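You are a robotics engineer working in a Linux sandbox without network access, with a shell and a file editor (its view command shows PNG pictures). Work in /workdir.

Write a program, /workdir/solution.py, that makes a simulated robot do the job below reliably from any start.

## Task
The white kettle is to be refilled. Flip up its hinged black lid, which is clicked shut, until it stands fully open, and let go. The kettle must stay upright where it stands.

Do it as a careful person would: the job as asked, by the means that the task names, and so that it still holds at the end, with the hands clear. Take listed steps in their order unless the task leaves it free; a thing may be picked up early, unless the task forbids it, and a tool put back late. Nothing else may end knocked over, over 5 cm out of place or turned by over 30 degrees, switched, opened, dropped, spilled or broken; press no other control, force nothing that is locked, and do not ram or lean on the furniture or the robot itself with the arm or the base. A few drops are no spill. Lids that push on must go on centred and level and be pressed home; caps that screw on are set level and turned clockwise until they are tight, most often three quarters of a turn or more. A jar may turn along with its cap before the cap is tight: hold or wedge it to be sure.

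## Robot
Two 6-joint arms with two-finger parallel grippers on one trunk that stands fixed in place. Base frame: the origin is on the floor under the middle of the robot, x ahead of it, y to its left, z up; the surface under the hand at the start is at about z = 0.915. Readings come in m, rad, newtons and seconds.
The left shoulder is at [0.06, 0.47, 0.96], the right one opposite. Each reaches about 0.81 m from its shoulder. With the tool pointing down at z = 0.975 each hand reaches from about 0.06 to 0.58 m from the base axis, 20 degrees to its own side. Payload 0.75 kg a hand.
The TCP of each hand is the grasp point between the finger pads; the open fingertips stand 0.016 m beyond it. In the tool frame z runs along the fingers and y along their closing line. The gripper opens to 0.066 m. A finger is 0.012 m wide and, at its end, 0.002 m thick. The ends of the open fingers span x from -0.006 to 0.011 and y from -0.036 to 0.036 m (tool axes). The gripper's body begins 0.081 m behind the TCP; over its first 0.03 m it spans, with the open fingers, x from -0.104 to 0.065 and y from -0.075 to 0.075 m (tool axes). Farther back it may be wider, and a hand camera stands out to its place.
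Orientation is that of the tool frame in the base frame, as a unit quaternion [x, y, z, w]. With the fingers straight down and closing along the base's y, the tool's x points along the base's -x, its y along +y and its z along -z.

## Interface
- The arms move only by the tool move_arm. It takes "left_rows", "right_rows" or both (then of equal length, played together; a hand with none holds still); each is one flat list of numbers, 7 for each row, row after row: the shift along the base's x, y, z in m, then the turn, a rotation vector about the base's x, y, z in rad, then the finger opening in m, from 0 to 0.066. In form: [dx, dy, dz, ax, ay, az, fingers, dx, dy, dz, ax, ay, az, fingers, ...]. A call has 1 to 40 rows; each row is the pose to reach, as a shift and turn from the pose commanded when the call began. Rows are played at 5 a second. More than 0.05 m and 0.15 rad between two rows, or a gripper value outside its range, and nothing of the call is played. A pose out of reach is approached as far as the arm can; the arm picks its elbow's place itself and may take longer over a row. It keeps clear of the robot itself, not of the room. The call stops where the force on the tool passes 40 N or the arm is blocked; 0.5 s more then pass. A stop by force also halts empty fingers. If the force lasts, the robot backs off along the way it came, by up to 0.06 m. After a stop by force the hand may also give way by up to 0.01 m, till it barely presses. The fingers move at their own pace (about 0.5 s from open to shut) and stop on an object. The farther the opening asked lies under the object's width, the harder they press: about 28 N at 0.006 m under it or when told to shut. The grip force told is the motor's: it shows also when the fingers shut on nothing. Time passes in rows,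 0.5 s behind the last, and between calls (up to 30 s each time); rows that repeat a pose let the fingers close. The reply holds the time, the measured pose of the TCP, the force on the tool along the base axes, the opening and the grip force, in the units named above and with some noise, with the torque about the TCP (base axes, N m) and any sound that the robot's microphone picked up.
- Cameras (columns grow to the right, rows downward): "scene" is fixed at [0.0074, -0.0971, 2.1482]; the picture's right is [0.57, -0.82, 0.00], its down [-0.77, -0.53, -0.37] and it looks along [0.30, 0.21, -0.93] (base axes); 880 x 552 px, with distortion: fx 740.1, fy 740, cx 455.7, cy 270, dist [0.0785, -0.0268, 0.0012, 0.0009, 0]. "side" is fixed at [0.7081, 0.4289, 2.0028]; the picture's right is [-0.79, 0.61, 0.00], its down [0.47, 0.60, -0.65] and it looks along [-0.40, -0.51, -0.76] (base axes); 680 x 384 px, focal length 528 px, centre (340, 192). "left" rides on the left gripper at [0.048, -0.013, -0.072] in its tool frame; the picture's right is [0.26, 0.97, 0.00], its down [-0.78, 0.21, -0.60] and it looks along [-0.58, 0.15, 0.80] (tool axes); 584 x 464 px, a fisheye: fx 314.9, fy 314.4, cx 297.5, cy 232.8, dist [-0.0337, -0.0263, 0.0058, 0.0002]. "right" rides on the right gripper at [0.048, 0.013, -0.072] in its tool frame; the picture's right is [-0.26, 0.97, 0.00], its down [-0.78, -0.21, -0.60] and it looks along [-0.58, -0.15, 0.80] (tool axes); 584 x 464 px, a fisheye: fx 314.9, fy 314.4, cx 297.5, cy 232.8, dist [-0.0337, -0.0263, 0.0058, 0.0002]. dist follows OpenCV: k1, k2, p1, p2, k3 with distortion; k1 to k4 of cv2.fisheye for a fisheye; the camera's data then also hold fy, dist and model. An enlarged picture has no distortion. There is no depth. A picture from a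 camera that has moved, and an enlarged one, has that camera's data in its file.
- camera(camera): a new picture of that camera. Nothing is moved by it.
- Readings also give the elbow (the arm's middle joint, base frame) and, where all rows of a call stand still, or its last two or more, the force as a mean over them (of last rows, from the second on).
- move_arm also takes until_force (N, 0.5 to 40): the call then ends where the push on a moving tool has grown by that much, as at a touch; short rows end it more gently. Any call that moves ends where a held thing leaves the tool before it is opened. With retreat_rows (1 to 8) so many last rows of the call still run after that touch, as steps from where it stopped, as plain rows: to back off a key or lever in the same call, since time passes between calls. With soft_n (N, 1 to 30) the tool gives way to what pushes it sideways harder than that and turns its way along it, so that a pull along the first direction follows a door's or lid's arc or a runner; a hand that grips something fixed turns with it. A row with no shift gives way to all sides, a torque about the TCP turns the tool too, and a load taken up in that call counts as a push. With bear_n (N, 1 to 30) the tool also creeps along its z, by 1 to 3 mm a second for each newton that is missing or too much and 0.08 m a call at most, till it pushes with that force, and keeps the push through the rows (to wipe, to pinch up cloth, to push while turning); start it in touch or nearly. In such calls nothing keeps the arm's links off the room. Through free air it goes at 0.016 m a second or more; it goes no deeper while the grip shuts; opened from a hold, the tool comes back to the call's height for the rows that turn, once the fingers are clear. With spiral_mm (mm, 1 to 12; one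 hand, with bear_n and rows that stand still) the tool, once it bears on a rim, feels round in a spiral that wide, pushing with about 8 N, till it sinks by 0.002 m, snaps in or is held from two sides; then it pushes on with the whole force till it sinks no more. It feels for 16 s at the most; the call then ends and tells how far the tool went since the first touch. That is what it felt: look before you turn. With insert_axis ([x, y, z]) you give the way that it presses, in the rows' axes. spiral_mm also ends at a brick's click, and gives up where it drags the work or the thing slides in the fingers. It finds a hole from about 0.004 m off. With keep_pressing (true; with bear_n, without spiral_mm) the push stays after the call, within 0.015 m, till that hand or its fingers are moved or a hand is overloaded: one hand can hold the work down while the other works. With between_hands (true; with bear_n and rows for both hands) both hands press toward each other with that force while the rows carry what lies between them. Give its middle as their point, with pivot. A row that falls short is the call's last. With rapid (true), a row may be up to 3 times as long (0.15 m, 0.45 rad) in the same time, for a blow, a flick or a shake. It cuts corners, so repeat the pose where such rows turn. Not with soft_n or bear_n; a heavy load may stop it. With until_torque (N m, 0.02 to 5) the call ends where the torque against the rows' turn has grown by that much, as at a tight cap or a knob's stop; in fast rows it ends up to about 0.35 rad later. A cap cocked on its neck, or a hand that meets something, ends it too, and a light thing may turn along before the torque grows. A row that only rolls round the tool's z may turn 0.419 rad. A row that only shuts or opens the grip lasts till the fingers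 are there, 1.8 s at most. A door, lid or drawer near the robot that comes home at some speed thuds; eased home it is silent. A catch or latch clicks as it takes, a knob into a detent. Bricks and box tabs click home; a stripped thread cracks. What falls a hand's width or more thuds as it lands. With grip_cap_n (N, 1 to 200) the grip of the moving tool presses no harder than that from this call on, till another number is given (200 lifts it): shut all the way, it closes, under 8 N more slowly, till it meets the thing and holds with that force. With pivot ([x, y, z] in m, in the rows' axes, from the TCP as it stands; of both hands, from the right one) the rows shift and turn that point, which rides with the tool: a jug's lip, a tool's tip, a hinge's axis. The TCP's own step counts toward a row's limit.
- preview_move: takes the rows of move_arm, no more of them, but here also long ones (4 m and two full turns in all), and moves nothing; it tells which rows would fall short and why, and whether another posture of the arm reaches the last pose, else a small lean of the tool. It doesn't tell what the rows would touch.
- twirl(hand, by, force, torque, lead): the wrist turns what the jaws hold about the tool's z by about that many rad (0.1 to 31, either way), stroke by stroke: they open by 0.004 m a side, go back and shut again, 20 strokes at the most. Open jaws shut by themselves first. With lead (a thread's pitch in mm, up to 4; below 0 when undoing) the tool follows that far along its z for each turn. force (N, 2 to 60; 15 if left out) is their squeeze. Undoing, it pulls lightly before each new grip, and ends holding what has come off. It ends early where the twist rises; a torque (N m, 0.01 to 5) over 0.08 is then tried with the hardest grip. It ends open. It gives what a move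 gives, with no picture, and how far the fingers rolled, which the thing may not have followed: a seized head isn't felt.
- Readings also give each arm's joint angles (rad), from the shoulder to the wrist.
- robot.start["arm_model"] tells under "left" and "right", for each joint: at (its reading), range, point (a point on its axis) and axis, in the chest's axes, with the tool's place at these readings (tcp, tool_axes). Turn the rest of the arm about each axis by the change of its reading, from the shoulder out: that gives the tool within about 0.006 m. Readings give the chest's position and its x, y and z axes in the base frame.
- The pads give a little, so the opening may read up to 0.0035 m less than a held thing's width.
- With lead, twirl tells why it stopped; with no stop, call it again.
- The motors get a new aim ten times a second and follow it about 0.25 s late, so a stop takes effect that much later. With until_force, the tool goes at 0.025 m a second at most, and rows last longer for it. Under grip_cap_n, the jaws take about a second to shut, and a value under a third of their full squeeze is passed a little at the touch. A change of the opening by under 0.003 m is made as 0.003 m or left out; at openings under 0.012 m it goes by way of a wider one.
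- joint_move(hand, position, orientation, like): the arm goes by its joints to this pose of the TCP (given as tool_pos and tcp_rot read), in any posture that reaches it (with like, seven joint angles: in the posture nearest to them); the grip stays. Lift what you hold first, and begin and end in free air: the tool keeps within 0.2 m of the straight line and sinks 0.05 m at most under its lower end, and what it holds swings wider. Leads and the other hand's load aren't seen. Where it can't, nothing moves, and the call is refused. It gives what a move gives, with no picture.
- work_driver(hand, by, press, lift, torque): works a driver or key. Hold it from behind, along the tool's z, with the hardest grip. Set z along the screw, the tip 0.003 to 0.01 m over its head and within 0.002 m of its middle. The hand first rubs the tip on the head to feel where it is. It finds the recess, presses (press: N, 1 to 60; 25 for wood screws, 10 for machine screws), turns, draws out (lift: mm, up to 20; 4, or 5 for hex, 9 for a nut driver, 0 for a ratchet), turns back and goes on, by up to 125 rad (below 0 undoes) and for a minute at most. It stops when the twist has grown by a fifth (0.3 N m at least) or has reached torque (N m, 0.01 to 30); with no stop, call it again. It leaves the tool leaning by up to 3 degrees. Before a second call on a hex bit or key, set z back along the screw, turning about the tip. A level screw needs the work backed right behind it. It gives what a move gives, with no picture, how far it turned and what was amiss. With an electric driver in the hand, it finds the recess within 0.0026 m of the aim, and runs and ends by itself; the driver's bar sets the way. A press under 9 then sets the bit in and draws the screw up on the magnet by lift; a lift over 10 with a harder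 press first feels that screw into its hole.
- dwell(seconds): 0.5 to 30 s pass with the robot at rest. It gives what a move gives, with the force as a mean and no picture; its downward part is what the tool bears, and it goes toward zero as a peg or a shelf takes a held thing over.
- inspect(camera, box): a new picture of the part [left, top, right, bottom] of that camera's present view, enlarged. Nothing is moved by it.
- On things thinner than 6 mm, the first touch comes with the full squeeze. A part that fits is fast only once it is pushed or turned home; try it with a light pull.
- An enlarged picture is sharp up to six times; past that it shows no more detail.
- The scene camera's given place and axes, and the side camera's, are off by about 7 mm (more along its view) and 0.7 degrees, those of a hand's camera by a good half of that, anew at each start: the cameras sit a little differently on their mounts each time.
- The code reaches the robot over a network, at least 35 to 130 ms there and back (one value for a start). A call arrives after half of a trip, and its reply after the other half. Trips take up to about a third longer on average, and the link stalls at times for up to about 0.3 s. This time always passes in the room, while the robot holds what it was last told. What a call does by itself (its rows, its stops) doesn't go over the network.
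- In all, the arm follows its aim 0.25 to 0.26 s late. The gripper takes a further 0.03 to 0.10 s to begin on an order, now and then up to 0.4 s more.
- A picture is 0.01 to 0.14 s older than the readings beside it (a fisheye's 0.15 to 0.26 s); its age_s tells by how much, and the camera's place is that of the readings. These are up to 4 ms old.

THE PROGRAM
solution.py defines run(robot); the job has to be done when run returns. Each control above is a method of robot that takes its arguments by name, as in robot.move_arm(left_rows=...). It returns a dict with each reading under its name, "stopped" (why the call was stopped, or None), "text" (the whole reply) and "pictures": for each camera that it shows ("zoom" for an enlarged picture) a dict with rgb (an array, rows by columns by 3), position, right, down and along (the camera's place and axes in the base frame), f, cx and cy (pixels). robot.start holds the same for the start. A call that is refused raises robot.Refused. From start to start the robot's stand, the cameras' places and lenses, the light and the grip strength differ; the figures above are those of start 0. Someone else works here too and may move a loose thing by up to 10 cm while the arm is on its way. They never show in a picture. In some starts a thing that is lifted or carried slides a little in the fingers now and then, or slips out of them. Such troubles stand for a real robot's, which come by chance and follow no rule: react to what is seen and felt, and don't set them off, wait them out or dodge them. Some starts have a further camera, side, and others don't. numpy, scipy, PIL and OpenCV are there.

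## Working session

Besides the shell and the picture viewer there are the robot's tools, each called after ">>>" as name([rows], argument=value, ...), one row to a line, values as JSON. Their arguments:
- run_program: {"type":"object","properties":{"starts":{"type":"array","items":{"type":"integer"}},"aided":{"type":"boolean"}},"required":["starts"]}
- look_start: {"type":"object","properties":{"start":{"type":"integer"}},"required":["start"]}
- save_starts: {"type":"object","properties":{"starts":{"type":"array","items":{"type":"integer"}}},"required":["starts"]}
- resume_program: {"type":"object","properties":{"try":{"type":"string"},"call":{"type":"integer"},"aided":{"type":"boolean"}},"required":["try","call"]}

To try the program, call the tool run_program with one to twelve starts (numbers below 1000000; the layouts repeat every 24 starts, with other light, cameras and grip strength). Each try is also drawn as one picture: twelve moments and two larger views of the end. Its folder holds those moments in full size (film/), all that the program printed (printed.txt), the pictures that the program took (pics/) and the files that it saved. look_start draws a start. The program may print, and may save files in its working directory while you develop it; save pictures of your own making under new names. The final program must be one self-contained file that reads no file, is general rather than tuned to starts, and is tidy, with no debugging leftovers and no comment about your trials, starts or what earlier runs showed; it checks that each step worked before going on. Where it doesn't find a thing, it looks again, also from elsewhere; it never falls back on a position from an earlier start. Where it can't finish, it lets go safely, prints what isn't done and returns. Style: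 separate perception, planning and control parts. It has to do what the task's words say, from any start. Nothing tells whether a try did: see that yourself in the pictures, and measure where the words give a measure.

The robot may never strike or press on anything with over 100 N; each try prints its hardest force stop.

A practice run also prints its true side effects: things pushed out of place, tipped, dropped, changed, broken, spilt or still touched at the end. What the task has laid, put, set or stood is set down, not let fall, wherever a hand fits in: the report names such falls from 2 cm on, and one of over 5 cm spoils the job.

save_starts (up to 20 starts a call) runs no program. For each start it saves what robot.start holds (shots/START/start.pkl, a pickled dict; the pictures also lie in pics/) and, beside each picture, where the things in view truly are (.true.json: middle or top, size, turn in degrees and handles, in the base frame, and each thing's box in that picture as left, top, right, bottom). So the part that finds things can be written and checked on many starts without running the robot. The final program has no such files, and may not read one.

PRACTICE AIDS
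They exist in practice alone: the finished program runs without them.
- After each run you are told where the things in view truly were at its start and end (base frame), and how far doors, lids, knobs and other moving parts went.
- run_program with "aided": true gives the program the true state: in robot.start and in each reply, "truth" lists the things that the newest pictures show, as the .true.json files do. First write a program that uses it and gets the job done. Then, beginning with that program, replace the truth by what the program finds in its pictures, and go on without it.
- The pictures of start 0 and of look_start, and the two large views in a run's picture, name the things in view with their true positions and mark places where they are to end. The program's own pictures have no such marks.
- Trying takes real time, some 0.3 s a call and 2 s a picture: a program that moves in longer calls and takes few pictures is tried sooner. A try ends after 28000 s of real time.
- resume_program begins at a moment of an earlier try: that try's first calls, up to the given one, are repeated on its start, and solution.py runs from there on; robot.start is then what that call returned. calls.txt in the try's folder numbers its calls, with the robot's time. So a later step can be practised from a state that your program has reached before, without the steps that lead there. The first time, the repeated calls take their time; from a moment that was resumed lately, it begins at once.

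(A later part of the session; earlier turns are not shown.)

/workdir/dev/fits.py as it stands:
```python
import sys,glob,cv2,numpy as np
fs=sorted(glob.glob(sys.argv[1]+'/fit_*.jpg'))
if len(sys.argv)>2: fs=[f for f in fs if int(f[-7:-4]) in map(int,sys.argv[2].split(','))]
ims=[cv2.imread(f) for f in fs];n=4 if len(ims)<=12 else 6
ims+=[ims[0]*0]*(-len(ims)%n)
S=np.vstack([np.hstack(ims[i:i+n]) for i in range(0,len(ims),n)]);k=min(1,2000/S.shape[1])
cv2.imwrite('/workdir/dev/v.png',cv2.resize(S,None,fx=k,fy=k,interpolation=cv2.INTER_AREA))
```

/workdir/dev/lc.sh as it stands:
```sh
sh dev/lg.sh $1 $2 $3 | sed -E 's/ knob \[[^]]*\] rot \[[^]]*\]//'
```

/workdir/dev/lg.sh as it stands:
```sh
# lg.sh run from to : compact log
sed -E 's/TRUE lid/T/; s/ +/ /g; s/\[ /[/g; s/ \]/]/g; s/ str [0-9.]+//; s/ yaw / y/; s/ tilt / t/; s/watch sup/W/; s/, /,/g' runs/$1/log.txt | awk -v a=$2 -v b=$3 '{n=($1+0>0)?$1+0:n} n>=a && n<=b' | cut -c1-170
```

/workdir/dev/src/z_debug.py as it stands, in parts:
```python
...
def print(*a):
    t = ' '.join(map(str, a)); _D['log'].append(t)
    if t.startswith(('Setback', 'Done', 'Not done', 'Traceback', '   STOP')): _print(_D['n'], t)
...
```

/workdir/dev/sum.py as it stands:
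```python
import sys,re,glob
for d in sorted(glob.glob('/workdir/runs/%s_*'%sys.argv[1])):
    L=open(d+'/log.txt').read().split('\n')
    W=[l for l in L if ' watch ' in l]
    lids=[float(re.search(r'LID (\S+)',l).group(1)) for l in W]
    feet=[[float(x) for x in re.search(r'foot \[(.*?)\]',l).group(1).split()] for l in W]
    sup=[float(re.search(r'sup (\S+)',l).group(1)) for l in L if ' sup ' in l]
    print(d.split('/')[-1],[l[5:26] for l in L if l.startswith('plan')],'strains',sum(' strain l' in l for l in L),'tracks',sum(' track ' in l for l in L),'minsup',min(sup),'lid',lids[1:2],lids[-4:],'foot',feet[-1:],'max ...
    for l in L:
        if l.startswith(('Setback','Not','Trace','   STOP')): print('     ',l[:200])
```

```bash
cd /workdir; sh dev/lc.sh 029_start48 15 115 | cut -c1-210
```

```text
16 track l sup 0.69 knob 0.71 lid -0.5 in tool [-1.3 0.2 51.9] T -0.0 k [0.44,-0.039,1.013] y90.0 t0
17 move l err [-0.5 0.3 -1.8] [-0.1 0.6 -0.] lead [-3 0 -21 -3 12 2] F 14 w 0.066 g 0.1 
19 track l sup 0.71 knob 0.72 lid -0.8 in tool [-1.8 0.6 24.5] T -0.0 k [0.44,-0.039,1.013] y90.0 t0
20 move l err [1.4 0.4 0.4] [0. 0. 0.5] lead [-3 -2 -16 7 10 -9] F 24 w 0.066 g 0.1 
22 track l sup 0.70 knob 0.73 lid -0.9 in tool [0.8 -1.1 9.1] T -0.0 k [0.44,-0.039,1.013] y90.0 t0
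23 W 0.64 lid 0.63 LID -0.2 foot [0. 0. 0.] rot [0. 0. 0.] T -0.0 k [0.44,-0.039,1.013] y90.0 t0
26 track l sup 0.68 knob 0.70 lid -0.9 in tool [1.2 0.8 8.4] T -0.0 k [0.44,-0.039,1.013] y90.0 t0
28 move r err [2.2 -5.6 -0.9] [-0. -0.3 -0.3] lead [2 8 -19 -3 0 4] F 17 w 0.0 g 20.4 
29 track r sup 0.60 knob 0.46 lid -0.2 in tool [-15.7 53.9 109.8] T -0.0 k [0.44,-0.039,1.013] y90.0 t0
30 move r err [0.3 2.4 -1.8] [0.2 -0.2 0.1] lead [3 3 -21 -22 4 24] F 15 w 0.0 g 20.8 
31 track r sup 0.65 knob 0.48 lid -0.3 in tool [-17. 17.6 38.7] T -0.0 k [0.44,-0.039,1.013] y90.0 t0
32 move r err [-0.2 -0.9 0.3] [0. 0.3 -0.2] lead [-1 5 -21 -11 7 8] F 15 w 0.0 g 20.6 
33 track r sup 0.66 knob 0.46 lid -0.3 in tool [-16.4 23.7 42.4] T -0.0 k [0.44,-0.039,1.013] y90.0 t0
34 move r err [1.1 0.8 5.1] [0.2 -0.5 0.] lead [-2 5 4 -4 -2 2] F 7 w 0.0 g 20.6 
35 strain r [0.4402 -0.1253 1.1184] lead [-1 16 11 -32 0 21] F [8.4,4.4,17.3] w 0.0 T -0.0 k [0.44,-0.039,1.013] y90.0 t0
HOLD at [0.6 2. 4.8]
36 move l err [0.3 -1.5 -3.6] [-0. 0.1 0.1] lead [-5 -35 -14 2 17 -7] F 6 w 0.023 g 16.3 
37 strain l [0.4421 -0.0699 1.1449] lead [-5 -37 -18 -2 21 -3] F [4.5,-10.5,-5.2] w 0.023 T 0.0 k [0.44,-0.039,1.013] y90.0 t0
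38 strain l [0.4414 -0.0694 1.1449] lead [-7 -39 -20 1 17 -6] F [-0.7,-1.8,-11.3] w 0.023 T 0.0 k [0.44,-0.038,1.013] y90.0 t0
39 strain l [0.4412 -0.0692 1.145] lead [-8 -41 -24 -2 22 -3] F [4.9,-9.4,-7.6] w 0.023 T 0.1 k [0.44,-0.038,1.013] y90.0 t0
40 strain l [0.4408 -0.069 1.1453] lead [-10 -44 -25 0 21 -5] F [3.4,-9.9,-9.9] w 0.023 T 0.0 k [0.439,-0.038,1.013] y90.0 t0
41 strain l [0.4404 -0.0687 1.1454] lead [-11 -46 -29 -2 21 -3] F [0.4,-7.1,-12.0] w 0.023 T 0.1 k [0.439,-0.038,1.013] y90.0 t0
42 strain l [0.4399 -0.068 1.1455] lead [-11 -47 -31 -6 18 2] F [0.1,-6.0,-12.6] w 0.023 T 0.1 k [0.439,-0.037,1.013] y90.0 t0
43 strain l [0.4392 -0.0674 1.1456] lead [-12 -49 -31 -8 10 4] F [-5.8,2.4,-19.1] w 0.023 T 0.1 k [0.439,-0.037,1.013] y90.0 t0
44 strain l [0.4389 -0.0671 1.1457] lead [-14 -51 -36 -2 13 -3] F [-3.8,-2.7,-17.5] w 0.023 T 0.1 k [0.438,-0.036,1.013] y90.0 t0
45 strain l [0.4387 -0.0669 1.1461] lead [-15 -54 -36 -7 12 3] F [-4.7,-0.5,-19.7] w 0.023 T 0.1 k [0.438,-0.036,1.013] y90.0 t0
46 strain l [0.4381 -0.0663 1.1472] lead [-16 -55 -36 -6 6 2] F [-9.0,5.9,-22.3] w 0.023 T 0.2 k [0.438,-0.036,1.013] y90.0 t0
47 strain l [0.4377 -0.0658 1.1481] lead [-17 -56 -37 -4 3 1] F [-10.5,6.8,-23.3] w 0.0232 T 0.2 k [0.438,-0.036,1.013] y90.0 t0
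48 strain l [0.4375 -0.0654 1.1516] lead [-18 -58 -31 -5 -3 -1] F [-11.7,8.1,-21.8] w 0.0232 T 0.1 k [0.438,-0.036,1.013] y90.0 t0
49 move r err [0.7 0. -0.4] [-0.3 0.2 0.] lead [-1 -23 -3 -9 2 7] F 17 w 0.0 g 20.3 
 STOP stopped in row 1 (left hand): the held thing left the tool; the commanded pose is now the measured one
51 move r err [-2. 5. -1.7] [-1.3 -0.7 0.5] lead [-14 5 0 20 -13 -3] F 16 w 0.066 g 0.2 
52 W 0.67 lid 0.69 LID -0.2 foot [3.8 -2.3 0.1] rot [-0.1 -0.1 3.1] T -0.0 k [0.442,-0.039,1.013] y95.0 t0
53 move l err [5.2 5.7 19.4] [-1.5 -1.6 1.] lead [-4 -30 -2 14 -2 -14] F 8 w 0.0 g 21.9 
55 move l err [3. -3.2 -14.7] [1. 0.7 -0.2] lead [-7 -63 -12 7 11 -8] F 19 w 0.066 g 0.1 
56 move l err [-2.8 2.6 2.8] [-1.1 -0.1 0.2] lead [-2 -15 -50 -1 32 -8] F 20 w 0.066 g 0.0 
57 move l err [-5.1 -4.1 -2.4] [-0. -0.1 -0.6] lead [-25 4 -75 -5 39 -23] F 15 w 0.066 g 0.1 
58 move r err [0. -0.3 4.2] [1.3 -0.9 0.1] lead [0 10 10 -3 -13 3] F 16 w 0.066 g 0.1 
Setback: the lid is still shut.
59 search_kettle sup 0.68 lid -0.3 4.4s T -0.0 k None yNone tNone
plan left [-60. 22. 80.] post [0.25 -0.17 1.15] overview [0.3 0.07 1.16]
60 move r err [-2.8 3. -3.2] [-0.4 -0.2 0.2] lead [-12 4 4 11 -17 -4] F 11 w 0.066 g 0.1 
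61 search_kettle sup 0.66 lid -0.3 2.8s T -0.0 k [0.442,-0.039,1.013] y95.0 t0
62 move l err [8.5 -1. -1.3] [0.6 -0. 0.4] lead [-6 -20 -46 -3 19 -15] F 18 w 0.066 g 0.1 
63 search_kettle sup 0.64 lid 0.7 3.2s T -0.0 k [0.442,-0.039,1.013] y95.0 t0
64 move l err [2.9 -0.6 5.1] [0.2 -0.5 -0.1] lead [-8 -27 -8 10 2 -11] F 8 w 0.066 g 0.0 
65 track l sup 0.68 knob 0.58 lid -0.0 in tool [2.3 12.8 97.1] T -0.0 k [0.442,-0.039,1.013] y95.0 t0
66 move l err [0.4 0.6 -2.3] [0.3 -0. 0.] lead [-7 -27 -24 3 2 0] F 18 w 0.066 g 0.0 
69 track l sup 0.70 knob 0.70 lid -0.3 in tool [-1.3 0.3 53.6] T -0.0 k [0.442,-0.039,1.013] y95.0 t0
70 move l err [-2.3 -0.5 0.4] [0.1 0.1 -0.1] lead [-4 -26 -24 0 6 1] F 22 w 0.066 g 0.1 
73 track l sup 0.69 knob 0.73 lid -0.5 in tool [0.3 3. 24.6] T -0.0 k [0.442,-0.039,1.013] y95.0 t0
74 move l err [1. 0.7 -1.2] [0.1 0.1 -0.1] lead [-7 -30 -20 -2 4 5] F 23 w 0.066 g 0.0 
76 track l sup 0.71 knob 0.73 lid -0.5 in tool [-1.1 -1.4 9.] T -0.0 k [0.442,-0.039,1.013] y95.0 t0
77 W 0.63 lid 0.60 LID -0.2 foot [0. 0. 0.] rot [0. 0. 0.] T -0.0 k [0.442,-0.039,1.013] y95.0 t0
80 track l sup 0.69 knob 0.71 lid -0.5 in tool [-1.2 0.6 7.9] T -0.0 k [0.442,-0.039,1.013] y95.0 t0
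82 move r err [2.7 -7.7 -1.4] [0.2 -0.2 -0.9] lead [-3 11 -10 13 -2 -6] F 16 w 0.0 g 14.1 
83 track r sup 0.64 knob 0.42 lid -0.3 in tool [-8. 59.5 98.7] T -0.0 k [0.442,-0.039,1.013] y95.0 t0
84 move r err [-1.8 1.2 -0.4] [0.1 0.2 0.1] lead [-1 12 -12 14 -3 -11] F 14 w 0.0 g 13.5 
85 track r sup 0.66 knob 0.43 lid -0.3 in tool [-16. 27.5 36.] T -0.0 k [0.442,-0.039,1.013] y95.0 t0
86 move r err [1. -0.8 0.2] [0.3 0.1 -0.1] lead [-4 12 -13 3 4 -3] F 17 w 0.0 g 14.6 
87 track r sup 0.67 knob 0.42 lid -0.3 in tool [-11.3 32.2 35.5] T -0.0 k [0.442,-0.039,1.013] y95.0 t0
88 move r err [0.8 -0.5 5.7] [0.3 -0.4 -0.1] lead [-2 16 9 10 -6 -12] F 11 w 0.0 g 13.2 
89 strain r [0.4469 -0.1258 1.1158] lead [-8 26 18 3 0 -13] F [5.8,4.2,16.6] w 0.0 T 0.0 k [0.442,-0.04,1.013] y95.0 t0
HOLD at [-0.6 2.4 4.]
90 move l err [0.1 -1.1 -3.5] [0.3 0.3 0.1] lead [-12 -63 -18 12 7 -15] F 6 w 0.0232 g 16.3 
91 strain l [0.4471 -0.0696 1.1428] lead [-11 -66 -19 -2 8 -1] F [-1.1,-2.7,-2.7] w 0.0232 T 0.1 k [0.442,-0.039,1.013] y95.0 t0
92 strain l [0.4467 -0.0694 1.143] lead [-13 -68 -24 0 12 -1] F [-0.8,-3.5,-5.2] w 0.0232 T 0.1 k [0.442,-0.039,1.013] y95.0 t0
93 strain l [0.4464 -0.0691 1.1431] lead [-14 -69 -29 -2 15 1] F [-0.4,-4.0,-5.7] w 0.0232 T 0.1 k [0.441,-0.039,1.013] y95.0 t0
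94 strain l [0.4464 -0.0688 1.1431] lead [-15 -72 -31 2 16 -3] F [2.4,-8.9,-4.1] w 0.0232 T 0.1 k [0.441,-0.039,1.013] y95.0 t0
95 strain l [0.4456 -0.0681 1.1436] lead [-15 -74 -30 -1 6 1] F [-4.7,0.0,-9.3] w 0.0232 T 0.1 k [0.441,-0.038,1.013] y95.0 t0
96 strain l [0.4453 -0.0677 1.1438] lead [-15 -75 -34 -6 8 7] F [-4.8,0.0,-11.9] w 0.0232 T 0.1 k [0.441,-0.038,1.013] y95.0 t0
97 strain l [0.4451 -0.0673 1.1437] lead [-17 -77 -37 -1 8 0] F [-4.1,-0.4,-11.1] w 0.0232 T 0.1 k [0.441,-0.038,1.013] y95.0 t0
98 strain l [0.4448 -0.0669 1.144] lead [-18 -79 -40 1 7 -1] F [-5.2,0.5,-13.0] w 0.0232 T 0.1 k [0.44,-0.038,1.013] y95.0 t0
99 strain l [0.4442 -0.0667 1.1448] lead [-19 -82 -39 -3 1 3] F [-10.3,4.8,-15.6] w 0.0232 T 0.2 k [0.44,-0.038,1.013] y95.0 t0
100 strain l [0.4437 -0.0662 1.1455] lead [-20 -83 -41 -1 0 1] F [-7.7,2.4,-19.9] w 0.0232 T 0.2 k [0.44,-0.037,1.013] y95.0 t0
101 strain l [0.4436 -0.0658 1.1464] lead [-21 -85 -41 1 -3 0] F [-10.3,7.8,-24.8] w 0.0232 T 0.2 k [0.44,-0.037,1.013] y95.0 t0
102 strain l [0.4435 -0.0657 1.1467] lead [-23 -86 -48 1 5 0] F [-6.6,0.9,-22.0] w 0.0232 T 0.2 k [0.44,-0.037,1.013] y95.0 t0
103 strain l [0.4431 -0.065 1.1491] lead [-23 -87 -45 0 -1 1] F [-7.8,3.4,-21.6] w 0.023 T 0.1 k [0.44,-0.037,1.013] y95.0 t0
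104 move r err [2. 1.8 -0.5] [-0.2 -0. -0.1] lead [-7 -21 8 8 7 -7] F 16 w 0.0 g 13.7 
106 move r err [-2.4 -3.6 0.3] [-0.7 -0.2 0.2] lead [-9 11 -7 17 -9 -5] F 16 w 0.066 g 0.0 
107 W 0.63 lid 0.67 LID 0.1 foot [1.6 -1.8 3.4] rot [-2.2 1.1 2.8] T 0.1 k [0.444,-0.036,1.015] y98.0 t3
108 move l err [4.6 2.8 8.4] [-1. -0.7 0.7] lead [-10 -78 -24 -1 1 0] F 27 w 0.023 g 16.4 
110 move l err [-0.9 2.8 7.9] [-1. -0.8 -0.1] lead [-9 -55 -28 -3 19 5] F 21 w 0.066 g 0.1 
111 move l err [1. 2.7 5.5] [-0.8 -0.2 0.7] lead [2 -20 -40 -9 21 3] F 20 w 0.066 g 0.0 
112 move l err [-5.2 -4.2 -4.5] [0.2 -0.8 0.3] lead [-26 10 -81 -5 46 -31] F 15 w 0.066 g 0.1 
113 move r err [0.6 0.2 4.4] [0.7 -0.9 0.6] lead [-6 15 5 4 -9 2] F 16 w 0.066 g 0.1 
Setback: the lid is still shut.
114 search_kettle sup 0.68 lid -0.1 4.4s T -0.0 k None yNone tNone
plan left [-66. 22. 80.] post [0.27 -0.19 1.15] overview [0.31 0.06 1.16]
115 move r err [-1.5 3.6 -1.6] [-0.3 0.4 -0.4] lead [-13 2 26 13 -24 -11] F 7 w 0.066 g 0.0 
```

```bash
cd /workdir; sh dev/lc.sh 024_start48 14 52 | cut -c1-180; grep -n "PAD =\|_GRIP\|def pull_catch" -A0 runs/024_start48/solution.py; sed -n '/def pull_catch/,/def stand_back/p' runs/024_start48/solution.py; python3 dev/sum.py 024 | cut -c1-90;  python3 dev/sum.py 028 | cut -c1-90; python3 dev/sum.py 029 | cut -c1-150
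```

```text
14 move l err [-0.4 0.8 -0.2] [-0.5 0.5 0.2] lead [-4 4 -27 11 16 -12] F 23 w 0.066 g 0.0 
15 track l sup 0.69 knob 0.73 lid -0.6 in tool [1.6 0.7 21.1] 
16 move l err [-0.2 0.1 -2.5] [0.5 -0.3 -0.3] lead [0 4 -32 -4 17 1] F 21 w 0.066 g 0.0 
17 track l sup 0.71 knob 0.73 lid -0.6 in tool [-0.5 0.1 4.6] 
18 move l err [0.2 -1. -1.4] [0.1 0. 0.3] lead [-7 -24 -17 26 11 -26] F 8 w 0.066 g 0.0 
19 track l sup 0.71 knob 0.73 lid -0.6 in tool [1.3 0.6 4.8] 
20 W 0.61 lid 0.52 LID -0.2 foot [0. 0. 0.] rot [0. 0. 0.] 
23 move r err [1.6 -4. -1.3] [0.1 -0.5 -0.2] lead [-3 5 -21 -12 6 13] F 15 w 0.0 g 20.6 
24 track r sup 0.61 knob 0.43 lid -0.0 in tool [-27. 52.1 105.1] 
25 move r err [0.3 0.3 -0.7] [-0.2 0.1 0.] lead [3 3 -19 -15 -1 17] F 17 w 0.0 g 20.9 
26 track r sup 0.66 knob 0.44 lid -0.2 in tool [-16.3 18.9 39.3] 
27 move r err [0.3 1.1 0.6] [-0. 0.1 -0.1] lead [-6 0 -13 1 5 -3] F 16 w 0.0 g 20.1 
28 track r sup 0.65 knob 0.45 lid -0.2 in tool [-15.5 22.9 40.6] 
29 move r err [0. 0.8 5.5] [0.9 -0.6 0.1] lead [-6 5 1 -20 2 15] F 11 w 0.0 g 20.3 
30 strain r [0.439 -0.1255 1.1189] lead [-7 15 10 -40 7 21] F [9.8,9.3,18.7] w 0.0 
31 move l err [-0.5 -1.3 -3.6] [0.3 0.3 -0.] lead [-7 -29 -28 16 15 -19] F 18 w 0.0228 g 16.5 
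32 strain l [0.443 -0.0724 1.1445] lead [-7 -31 -31 9 15 -11] F [-7.7,7.3,-14.0] w 0.0228 
33 strain l [0.4426 -0.0722 1.1446] lead [-9 -34 -31 9 12 -12] F [-11.4,10.1,-15.3] w 0.0228 
34 strain l [0.442 -0.0722 1.145] lead [-10 -37 -31 5 10 -7] F [-11.1,9.7,-16.1] w 0.0228 
35 strain l [0.4417 -0.0721 1.145] lead [-12 -40 -32 12 8 -13] F [-10.5,11.3,-18.3] w 0.0228 
36 strain l [0.4414 -0.0718 1.145] lead [-14 -42 -38 14 13 -16] F [-9.3,8.6,-18.0] w 0.0228 
37 strain l [0.4413 -0.0717 1.145] lead [-14 -45 -40 6 14 -6] F [-8.0,4.7,-17.5] w 0.0228 
38 strain l [0.4425 -0.07 1.1546] lead [-10 -43 -26 -6 8 -3] F [-4.4,1.7,-10.2] w 0.0226 
39 move r err [0.9 -0.3 -0.1] [0.3 0.1 0.1] lead [-2 -27 -1 -17 2 13] F 17 w 0.0 g 20.5 
41 move r err [-0.3 -1.6 2.9] [0.9 -0.9 -0.4] lead [-4 11 -22 9 10 -8] F 16 w 0.066 g 0.0 
42 W 0.65 lid 0.63 LID 13.3 foot [-1.2 -1.2 -0.7] rot [-0.1 0.1 1.2] 
44 move l err [-0.5 -1.7 -0.1] [-0.2 -0.7 -0.3] lead [-10 -40 -9 -13 12 14] F 26 w 0.022 g 8.2 
45 W 0.63 lid 0.63 LID 22.9 foot [-1.2 -1.5 -0.3] rot [-0.1 0.1 1.7] 
46 move l err [-1.5 -0.6 1.8] [0.1 -0.1 -0.] lead [-13 -38 -5 0 16 2] F 23 w 0.0216 g 6.5 
47 W 0.62 lid 0.66 LID 32.9 foot [-1. -1.6 -0.3] rot [-0.1 0. 1.8] 
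48 move l err [-1.4 -0.6 1.2] [-0.2 0. -0.2] lead [-15 -37 -5 -8 15 7] F 22 w 0.0214 g 6.1 
49 W 0.63 lid 0.67 LID 42.8 foot [-0.6 -1.5 -0.4] rot [-0.1 0. 2.] 
50 move l err [-1.6 -0.1 1.8] [-0.3 -0.1 -0.4] lead [-15 -34 -6 -18 10 17] F 24 w 0.0212 g 8.4 
51 W 0.63 lid 0.67 LID 52.7 foot [-1.2 -1.7 -0.7] rot [-0.1 0.2 1.8] 
52 move l err [-1.2 0.1 0.9] [-0.2 -0.3 0.] lead [-16 -30 -13 -26 14 28] F 21 w 0.0212 g 8.0 
517:PAD = np.array([0.002, 0.0, 0.006])  # where the knob is to lie in the tool frame
--
705:FIRM_GRIP, LIGHT_GRIP = 20, 8  # N
--
774:    def set_jaws(self, opening, force=FIRM_GRIP):
--
964:    def pull_catch(self):
--
987:        self.worker.set_jaws(0.0, LIGHT_GRIP)
    def pull_catch(self):
        """Pulls harder and harder along the knob's arc until the knob comes up."""
        worker, start = self.worker, self.worker.pose
        way = replace(self.at_hand, lid_angle=UNLATCHED).knob_way
        worker.move(start.shifted(0.004 * way), step=0.002)
        for _ in range(20):
            worker.strain(0.003 * way)
            self.check_grip()
            if (worker.pose.p - start.p) @ way > 0.008:
                worker.strained = False
                return
        worker.move(start)
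        raise Setback("the catch did not give")

    def stand_back(self):
024_start41 ['left [-48.  26.  80.]'] strains 7 tracks 6 minsup 0.58 lid [13.6] [63.0, 73.
024_start42 ['left [-54.  30.  80.]'] strains 6 tracks 6 minsup 0.64 lid [9.7] [59.3, 69.4
024_start43 ['left [-54.  30.  80.]'] strains 8 tracks 7 minsup 0.62 lid [10.6] [65.9, 77.
024_start44 ['left [-54.  26.  65.]'] strains 7 tracks 6 minsup 0.61 lid [8.5] [78.4, 80.8
024_start45 ['left [-54.  26.  65.]', 'left [-48.  26.  80.]'] strains 8 tracks 10 minsup 
         STOP stopped in row 5 (left hand): the held thing left the tool; the commanded po
      Setback: the knob is not between the fingers.
024_start46 ['left [-48.  26.  80.]'] strains 7 tracks 6 minsup 0.61 lid [8.5] [66.6, 77.7
024_start47 ['left [-54.  30.  80.]'] strains 6 tracks 9 minsup 0.62 lid [9.3] [68.6, 80.0
024_start48 ['left [-54.  22.  80.]'] strains 7 tracks 8 minsup 0.61 lid [13.3] [72.2, 80.
024_start49 ['left [-48.  30.  80.]'] strains 6 tracks 7 minsup 0.61 lid [12.0] [72.6, 80.
024_start50 ['left [-48.  22.  80.]', 'left [-48.  22.  80.]', 'left [-48.  22.  80.]', 'l
      Setback: the left camera does not show its fingers clearly.
      Setback: the left camera does not show its fingers clearly.
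      Setback: the left camera does not show its fingers clearly.
      Setback: the left camera does not show its fingers clearly.
      Setback: the left camera does not show its fingers clearly.
      Not done: the kettle's lid could not be left standing fully open.
024_start51 ['left [-54.  22.  80.]'] strains 8 tracks 6 minsup 0.62 lid [11.3] [68.5, 80.
024_start52 ['left [-48.  30.  80.]'] strains 6 tracks 6 minsup 0.62 lid [9.2] [66.4, 78.9
028_start0 ['left [-54.  22.  80.]'] strains 9 tracks 16 minsup 0.55 lid [10.8] [62.2, 72.
028_start41 ['left [-54.  26.  65.]'] strains 7 tracks 16 minsup 0.59 lid [9.8] [68.7, 76.
028_start45 ['left [-54.  26.  65.]'] strains 8 tracks 16 minsup 0.63 lid [11.1] [65.3, 76
028_start50 ['left [-54.  26.  65.]', 'left [-54.  26.  65.]', 'left [-54.  26.  65.]', 'l
      Setback: the right camera lost sight of the kettle.
      Setback: the right camera lost sight of the kettle.
      Setback: the right camera lost sight of the kettle.
      Setback: the right camera lost sight of the kettle.
      Setback: the right camera lost sight of the kettle.
      Not done: the kettle's lid could not be left standing fully open.
029_start43 ['left [-54.  30.  80.]'] strains 8 tracks 8 minsup 0.61 lid [9.7] [78.9, 80.6, 81.7, 81.6] foot [[-1.0, 3.7, -0.1]] maxz 0.0 w 0.023
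029_start48 ['left [-54.  22.  80.]', 'left [-60.  22.  80.]', 'left [-66.  22.  80.]', 'left [-66.  22.  80.]', 'right [-18.  22.  20.'] strains 55 t
         STOP stopped in row 1 (left hand): the held thing left the tool; the commanded pose is now the measured one
      Setback: the lid is still shut.
      Setback: the lid is still shut.
         STOP stopped in row 10 (left hand): the held thing left the tool; the commanded pose is now the measured one
      Setback: the lid is still shut.
         STOP stopped in row 1 (left hand): the held thing left the tool; the commanded pose is now the measured one
      Setback: the lid is still shut.
      Setback: the lid is still shut.
      Not done: the kettle's lid could not be left standing fully open.
029_start50 ['left [-54.  26.  65.]'] strains 7 tracks 11 minsup 0.61 lid [10.1] [73.6, 80.4, 82.5, 81.3] foot [[1.8, 1.8, -0.6]] maxz 0.0 w 0.0229
```

```bash
cd /workdir; python3 dev/fits.py runs/029_start48 22,26,33,52,80,87,107; ls runs/029_start48/film; sed -n 44,56p runs/029_start48/calls.txt | cut -c1-220
```

```text
00_0s.png
01_23s.png
02_48s.png
03_70s.png
04_96s.png
05_123s.png
06_170s.png
07_211s.png
08_256s.png
09_315s.png
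10_396s.png
11_485s.png
44 84.0 s move_arm
45 85.2 s move_arm
46 86.4 s move_arm
47 87.6 s move_arm
48 88.8 s move_arm
49 91.5 s move_arm
50 93.3 s move_arm
51 96.2 s move_arm
52 96.3 s camera
53 98.4 s move_arm
54 101.0 s move_arm
55 103.7 s move_arm
56 106.3 s move_arm
```

View /workdir/dev/v.png

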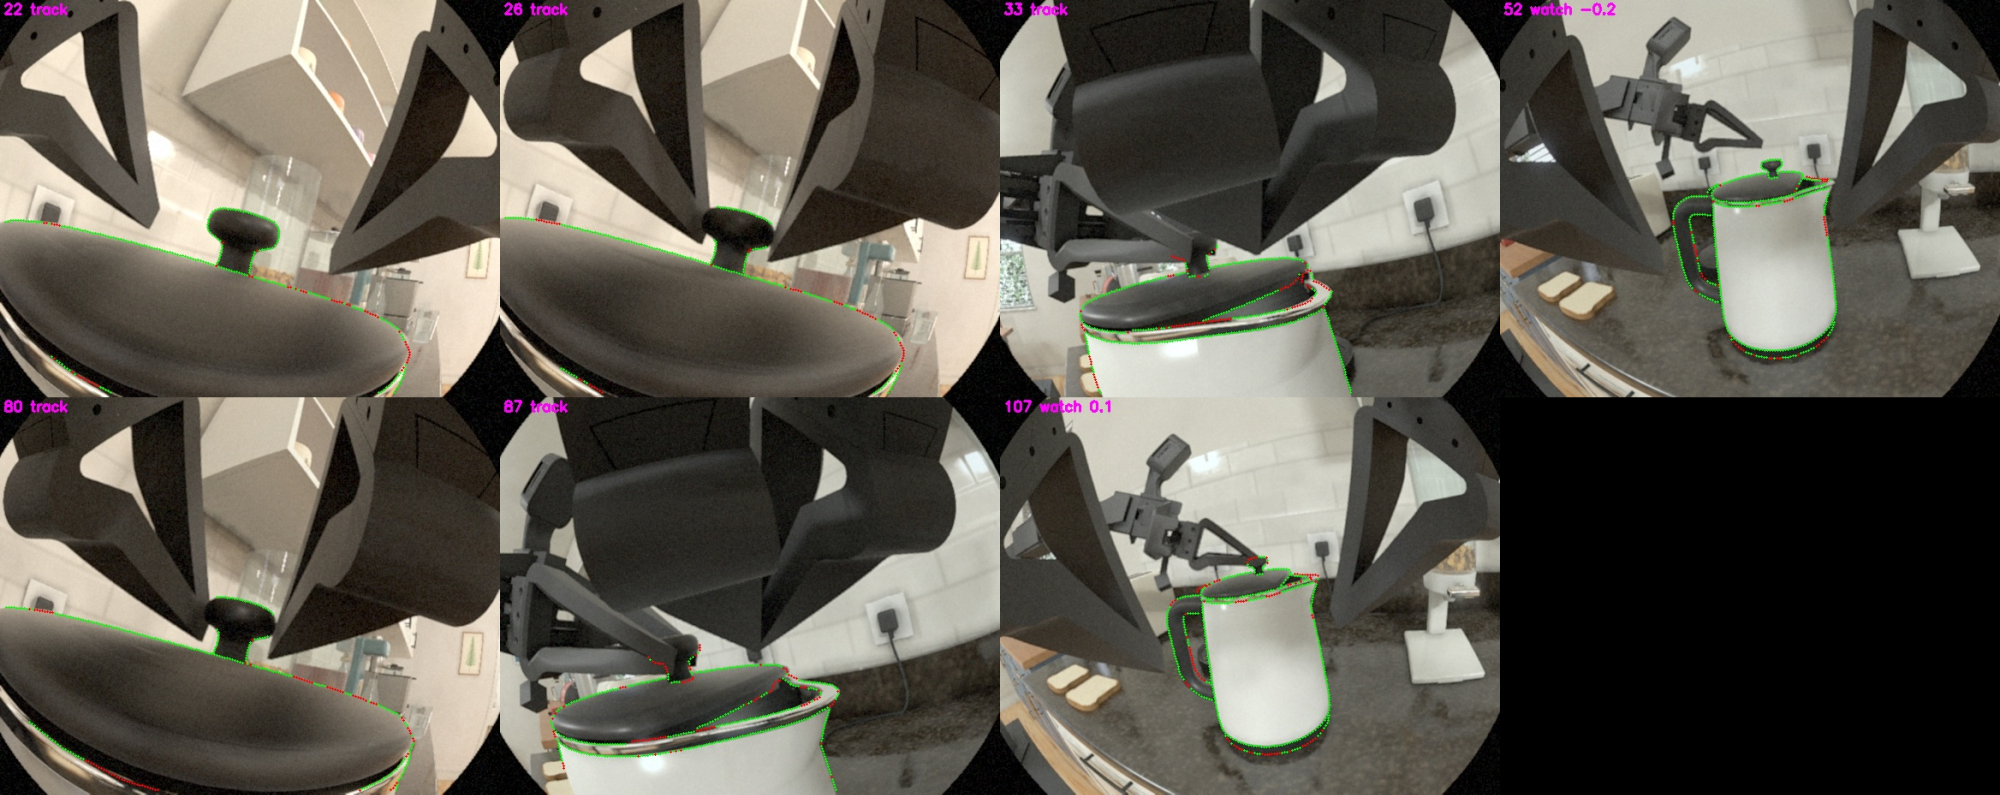

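```bash
cd /workdir; cat > solution.py <<'E'
import numpy as np, cv2
def run(robot):
    def proj(pic,p):
        d=np.array(p)-pic['position']; z=d@np.array(pic['along'])
        return np.array([d@np.array(pic['right'])/z*pic['f']+pic['cx'], d@np.array(pic['down'])/z*pic['f']+pic['cy']])
    for c in ('scene','side'):
        try:
            pic=robot.camera(camera=c)['pictures'][c]
        except Exception as e:
            print(c,e); continue
        u=proj(pic,[0.44,-0.11,1.12]); robot.inspect(camera=c,box=[int(u[0]-60),int(u[1]-45),int(u[0]+60),int(u[1]+45)])
    robot.camera(camera='left'); robot.camera(camera='right')
    robot.inspect(camera='right',box=[200,110,380,250])
E
```

```text
(no output)
```

>>> resume_program(try="029_start48", call=46, aided=true)

```text
start 48: the program ran to its end; ended at 87 s after 7 calls; force stops 0; side effects: kettle is still touched; kettle lid is still touched; picture: runs/030_start48/film.png
truly, at the start (base frame, m): kettle lid middle [0.439, -0.067, 1.114], turned to -0.0 degrees (shut 0.0, open 82.0); slice of bread middle [0.371, 0.45, 0.922]; cereal dispenser knob middle [0.551, -0.35, 1.067], turned to -0.0 degrees (shut 0.0, open 360.0); slice of bread middle [0.371, 0.31, 0.922]; toaster cancel button middle [0.525, 0.48, 0.953], slid to -0.0 (shut 0.0, open 0.002); toaster browning dial middle [0.521, 0.42, 0.953], turned to 100.0 degrees (shut 0.0, open 250.0); dispenser tap middle [0.555, -0.7, 1.114], turned to 0.0 degrees (shut 0.0, open 50.0); toaster lever middle [0.631, 0.45, 1.041], slid to -0.0 (shut 0.0, open 0.076); cereal dispenser middle [0.64, -0.35, 1.1], turned -90.0 degrees; toaster middle [0.662, 0.45, 1.01], turned -90.0 degrees; iced tea dispenser middle [0.658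, -0.7, 1.079], turned -90.0 degrees; breakfast drawers top drawer middle [0.491, -0.451, 0.754], slid to 0.0 (shut 0.0, open 0.42)
truly, at the end (base frame, m): kettle lid middle [0.437, -0.064, 1.114], turned to 0.2 degrees (shut 0.0, open 82.0); kettle middle [0.438, -0.036, 1.013], turned 90.0 degrees; cereal dispenser knob middle [0.551, -0.35, 1.067], turned to -0.0 degrees (shut 0.0, open 360.0); cereal dispenser middle [0.64, -0.35, 1.1], turned -90.0 degrees; kettle base middle [0.63, 0.088, 0.926], turned -90.0 degrees; kettle plug middle [0.887, -0.07, 1.1], turned -90.0 degrees; slice of bread middle [0.371, 0.31, 0.922]; kettle base cord middle [0.833, -0.01, 0.947]
truly, parts that move: kettle lid turns from 0 (shut) to 82 (open) degrees: -0 at the start, -0 to 0.2 on the way, 0.2 at the end; cereal dispenser knob turns from 0 (shut) to 360 (open) degrees: -0 at the start, -0 to -0 on the way, -0 at the end; toaster cancel button slides from 0 (shut) to 2 (open) mm: -0 at the start, -0 to -0 on the way, -0 at the end; toaster browning dial turns from 0 (shut) to 250 (open) degrees: 100 at the start, 100 to 100 on the way, 100 at the end; dispenser tap turns from 0 (shut) to 50 (open) degrees: 0 at the start, 0 to 0 on the way, 0 at the end; toaster lever slides from 0 (shut) to 76 (open) mm: -0 at the start, -0 to -0 on the way, -0 at the end; breakfast drawers top drawer slides from 0 (shut) to 420 (open) mm: 0 at the start, 0 to 0 on the way, 0 at the end; kettle switch turns from 0 (shut) to 14 (open) degrees: -0 at the start, -0 to -0 on the way, 0 at the end
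```

```bash
cd /workdir; ls runs/030_start48/pics; cat > dev/mont.py <<'E'
import sys,cv2,numpy as np
ims=[]
for f in sys.argv[1:]:
    im=cv2.imread(f); im=(255*(im/255.)**.6).astype(np.uint8)
    if 'left' in f or 'right' in f: im=im[::-1,::-1]
    ims.append(cv2.resize(im,(660,500)))
ims+=[ims[0]*0]*(-len(ims)%3)
cv2.imwrite('/workdir/dev/v.png',np.vstack([np.hstack(ims[i:i+3]) for i in range(0,len(ims),3)]))
E
python3 dev/mont.py $(ls runs/030_start48/pics/*.png | tail -6)
```

```text
061_scene.json
061_scene.png
062_zoom.json
062_zoom.png
063_side.json
063_side.png
064_zoom.json
064_zoom.png
065_left.json
065_left.png
066_right.json
066_right.png
067_zoom.json
067_zoom.png
```

View /workdir/dev/v.png

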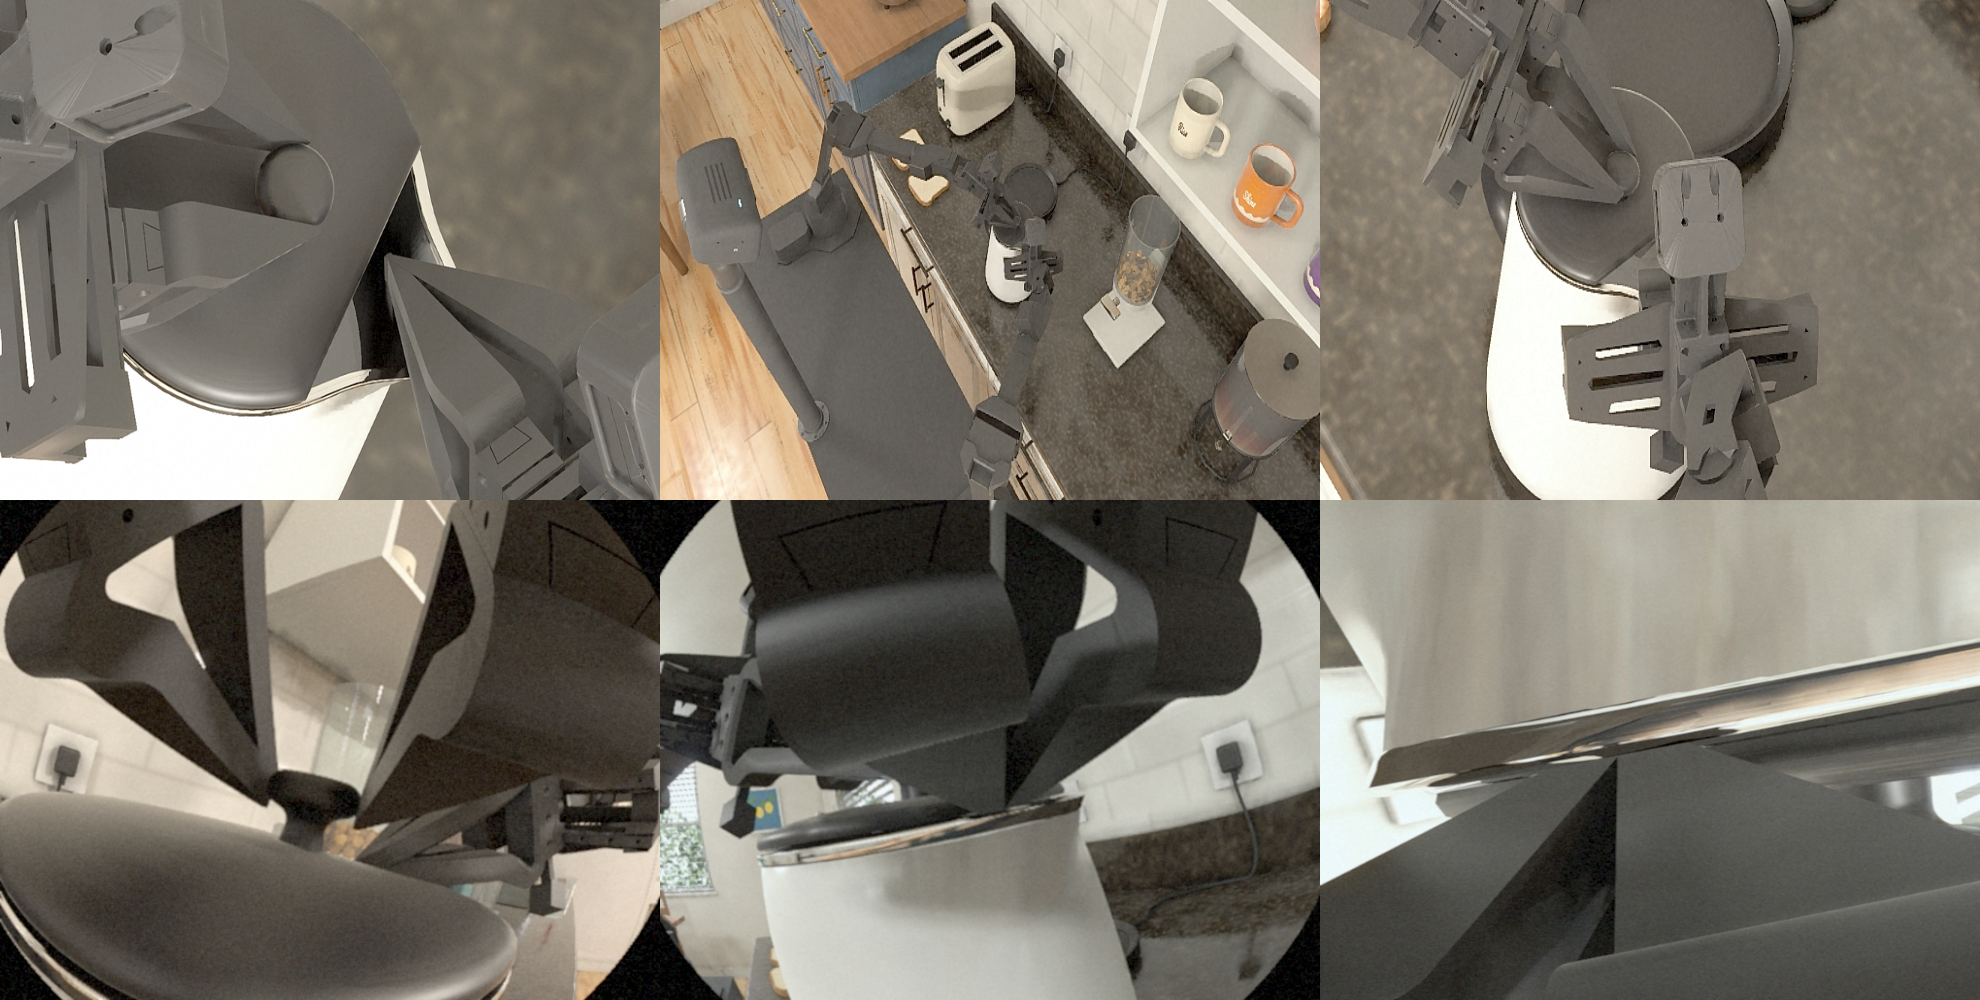

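```bash
cd /workdir; cat > dev/exp_pull.py <<'E'
import numpy as np
def run(robot):
    np.set_printoptions(suppress=True,precision=4,linewidth=200)
    def show(t,r):
        T={x['name']:x for x in r.get('truth',[])}
        print(t,np.array(r['left_tool_pos']),'F',r['left_force'],'M',r['left_moment'],'w',r['left_grip_width'],'g',r['left_grasp_force'],'| R',np.array(r['right_tool_pos']),r['right_force'][2],'lid',T['kettle lid']['now'],T.get('kettle',{}).get('centre'),r['stopped'] or '','click' in r['text'].lower())
        return T['kettle lid']['now']
    r=robot.move_arm(left_rows=[0,0,0,0,0,0,0]*6,grip_cap_n=CAP);show('grip',r)
    w=np.array(WAY,float);w/=np.linalg.norm(w)
    for i in range(18):
        r=robot.move_arm(left_rows=np.ravel([[*(w*d),0,0,0,0] for d in (.0015,.003,.003)]).tolist())
        if show(i,r)>3 or r['stopped']: break
E
(echo "CAP=200;WAY=[0,.35,.94]"; cat dev/exp_pull.py) > solution.py; for r in 028_start0 028_start41 028_start45 029_start43 029_start50; do echo $r; grep "strain l" runs/$r/log.txt | tail -2 | cut -c1-160; done
```

```text
028_start0
44   strain l [ 0.4402 -0.067   1.1507] lead [-13 -47 -28 -15  14  -4] F [-0.9, -5.9, -9.9] w 0.0231 TRUE lid 4.8 k [0.439, -0.038, 1.013] yaw 90.0 tilt 0
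45   strain l [ 0.4402 -0.0659  1.1529] lead [-14 -47 -28  -7  12 -13] F [-1.4, -3.6, -10.4] w 0.0231 TRUE lid 6.4 k [0.439, -0.038, 1.013] yaw 90.0 tilt 0
028_start41
39   strain l [ 0.4388 -0.0194  1.1474] lead [ -9 -41 -25  -8   7   2] F [-6.1, 4.7, -11.8] w 0.023 TRUE lid 4.8 k [0.438, 0.013, 1.013] yaw 90.0 tilt 0
40   strain l [ 0.4388 -0.0189  1.1491] lead [ -9 -42 -26  -9   8   2] F [-2.7, -1.2, -9.9] w 0.023 TRUE lid 5.8 k [0.438, 0.013, 1.013] yaw 90.0 tilt 0
028_start45
42   strain l [ 0.4281 -0.0314  1.1437] lead [-12 -50 -29   2  10   1] F [-1.8, -3.0, -14.4] w 0.023 TRUE lid 0.2 k [0.439, 0.011, 1.014] yaw 89.0 tilt 1
43   strain l [ 0.4298 -0.0296  1.1532] lead [ -8 -47 -19  -2  10  -8] F [1.2, -3.6, -10.0] w 0.023 TRUE lid 8.5 k [0.439, 0.01, 1.013] yaw 89.0 tilt 0
029_start43
42   strain l [ 0.4324 -0.0215  1.1476] lead [-17 -45 -39  -1  16  -1] F [-8.2, 3.3, -21.8] w 0.023 TRUE lid 0.2 k [0.437, 0.014, 1.013] yaw 90.0 tilt 0
43   strain l [ 0.4334 -0.02    1.1552] lead [-14 -43 -31  -7  14  -4] F [-2.1, -0.9, -11.7] w 0.023 TRUE lid 5.7 k [0.437, 0.013, 1.013] yaw 90.0 tilt 0
029_start50
56   strain l [ 0.4259 -0.0313  1.1409] lead [ -9 -45 -29  -8  -4   4] F [-11.6, 12.0, -17.2] w 0.0229 TRUE lid 1.1 k [0.437, 0.014, 1.013] yaw 89.0 tilt 0
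57   strain l [ 0.4273 -0.0307  1.1473] lead [ -7 -45 -25  -9   4   0] F [-1.2, -1.9, -8.0] w 0.0229 TRUE lid 5.8 k [0.438, 0.013, 1.014] yaw 89.0 tilt 0
```

>>> resume_program(try="029_start48", call=36, aided=true)

```text
start 48: the program ran to its end; ended at 88 s after 11 calls; force stops 0; side effects: kettle is still touched; kettle lid is still touched; kettle lid does not stay where it was left; picture: runs/031_start48/film.png
truly, at the start (base frame, m): kettle lid middle [0.439, -0.067, 1.114], turned to -0.0 degrees (shut 0.0, open 82.0); slice of bread middle [0.371, 0.45, 0.922]; cereal dispenser knob middle [0.551, -0.35, 1.067], turned to -0.0 degrees (shut 0.0, open 360.0); slice of bread middle [0.371, 0.31, 0.922]; toaster cancel button middle [0.525, 0.48, 0.953], slid to -0.0 (shut 0.0, open 0.002); toaster browning dial middle [0.521, 0.42, 0.953], turned to 100.0 degrees (shut 0.0, open 250.0); dispenser tap middle [0.555, -0.7, 1.114], turned to 0.0 degrees (shut 0.0, open 50.0); toaster lever middle [0.631, 0.45, 1.041], slid to -0.0 (shut 0.0, open 0.076); cereal dispenser middle [0.64, -0.35, 1.1], turned -90.0 degrees; toaster middle [0.662, 0.45, 1.01], turned -90.0 degrees; iced tea dispenser middle [0.658, -0.7, 1.079], turned -90.0 degrees; breakfast drawers top drawer middle [0.491, -0.451, 0.754], slid to 0.0 (shut 0.0, open 0.42)
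truly, at the end (base frame, m): kettle lid middle [0.437, -0.064, 1.123], turned to 8.6 degrees (shut 0.0, open 82.0); kettle middle [0.438, -0.036, 1.014], turned 90.0 degrees; cereal dispenser knob middle [0.551, -0.35, 1.067], turned to -0.0 degrees (shut 0.0, open 360.0); cereal dispenser middle [0.64, -0.35, 1.1], turned -90.0 degrees; kettle base middle [0.63, 0.088, 0.926], turned -90.0 degrees; kettle plug middle [0.887, -0.07, 1.1], turned -90.0 degrees; kettle base cord middle [0.833, -0.01, 0.947]
truly, parts that move: kettle lid turns from 0 (shut) to 82 (open) degrees: -0 at the start, -0 to 8.6 on the way, 8.6 at the end; cereal dispenser knob turns from 0 (shut) to 360 (open) degrees: -0 at the start, -0 to -0 on the way, -0 at the end; toaster cancel button slides from 0 (shut) to 2 (open) mm: -0 at the start, -0 to -0 on the way, -0 at the end; toaster browning dial turns from 0 (shut) to 250 (open) degrees: 100 at the start, 100 to 100 on the way, 100 at the end; dispenser tap turns from 0 (shut) to 50 (open) degrees: 0 at the start, 0 to 0 on the way, 0 at the end; toaster lever slides from 0 (shut) to 76 (open) mm: -0 at the start, -0 to -0 on the way, -0 at the end; breakfast drawers top drawer slides from 0 (shut) to 420 (open) mm: 0 at the start, 0 to 0 on the way, 0 at the end; kettle switch turns from 0 (shut) to 14 (open) degrees: -0 at the start, -0 to -0 on the way, 0 at the end
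grip [ 0.442  -0.07    1.1448] F [0.3, -2.8, -7.4] M [-0.38, -0.35, 0.12] w 0.0228 g 27.5 | R [ 0.4397 -0.125   1.1188] 16.8 lid 0.0 [0.44, -0.039, 1.013]  False
0 [ 0.4418 -0.0698  1.1449] F [-0.8, -1.7, -10.2] M [-0.44, -0.36, -0.02] w 0.0228 g 27.9 | R [ 0.4395 -0.1248  1.1188] 13.9 lid 0.0 [0.44, -0.039, 1.013]  False
1 [ 0.4414 -0.0696  1.1448] F [-0.7, -2.7, -11.7] M [-0.44, -0.31, -0.02] w 0.0228 g 27.6 | R [ 0.4392 -0.1246  1.1187] 14.8 lid 0.0 [0.44, -0.038, 1.013]  False
2 [ 0.4412 -0.0694  1.1449] F [3.4, -8.0, -9.2] M [-0.47, -0.34, -0.01] w 0.0228 g 27.0 | R [ 0.439  -0.1245  1.1187] 14.5 lid 0.0 [0.439, -0.038, 1.013]  False
3 [ 0.4406 -0.0689  1.1453] F [-1.2, -3.0, -12.8] M [-0.42, -0.34, -0.02] w 0.0228 g 27.3 | R [ 0.4383 -0.1239  1.1186] 14.2 lid 0.1 [0.439, -0.037, 1.013]  False
4 [ 0.4401 -0.0685  1.1454] F [-0.9, -2.6, -14.2] M [-0.41, -0.41, 0.0] w 0.0228 g 27.1 | R [ 0.4377 -0.1238  1.1187] 13.4 lid 0.1 [0.439, -0.037, 1.013]  False
5 [ 0.4397 -0.0683  1.1453] F [-5.6, 2.7, -16.8] M [-0.42, -0.38, 0.06] w 0.0228 g 27.4 | R [ 0.4373 -0.1235  1.1187] 13.8 lid 0.1 [0.438, -0.037, 1.013]  False
6 [ 0.439  -0.0674  1.1456] F [-9.2, 6.3, -21.1] M [-0.44, -0.35, 0.03] w 0.0228 g 27.4 | R [ 0.4366 -0.1226  1.1189] 12.9 lid 0.1 [0.438, -0.036, 1.013]  False
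7 [ 0.4389 -0.0673  1.1457] F [-7.1, 3.4, -19.6] M [-0.39, -0.39, 0.08] w 0.0228 g 27.6 | R [ 0.4364 -0.1225  1.1189] 12.2 lid 0.1 [0.438, -0.036, 1.013]  False
8 [ 0.4383 -0.0667  1.1458] F [-11.1, 8.6, -24.7] M [-0.47, -0.3, -0.02] w 0.0228 g 27.0 | R [ 0.436  -0.1219  1.119 ] 13.9 lid 0.2 [0.437, -0.035, 1.013]  False
9 [ 0.4398 -0.0649  1.1574] F [-2.7, 1.3, -11.8] M [-0.18, 0.06, -0.1] w 0.0228 g 27.0 | R [ 0.4371 -0.1233  1.1189] 11.6 lid 8.6 [0.438, -0.036, 1.014]  False
```

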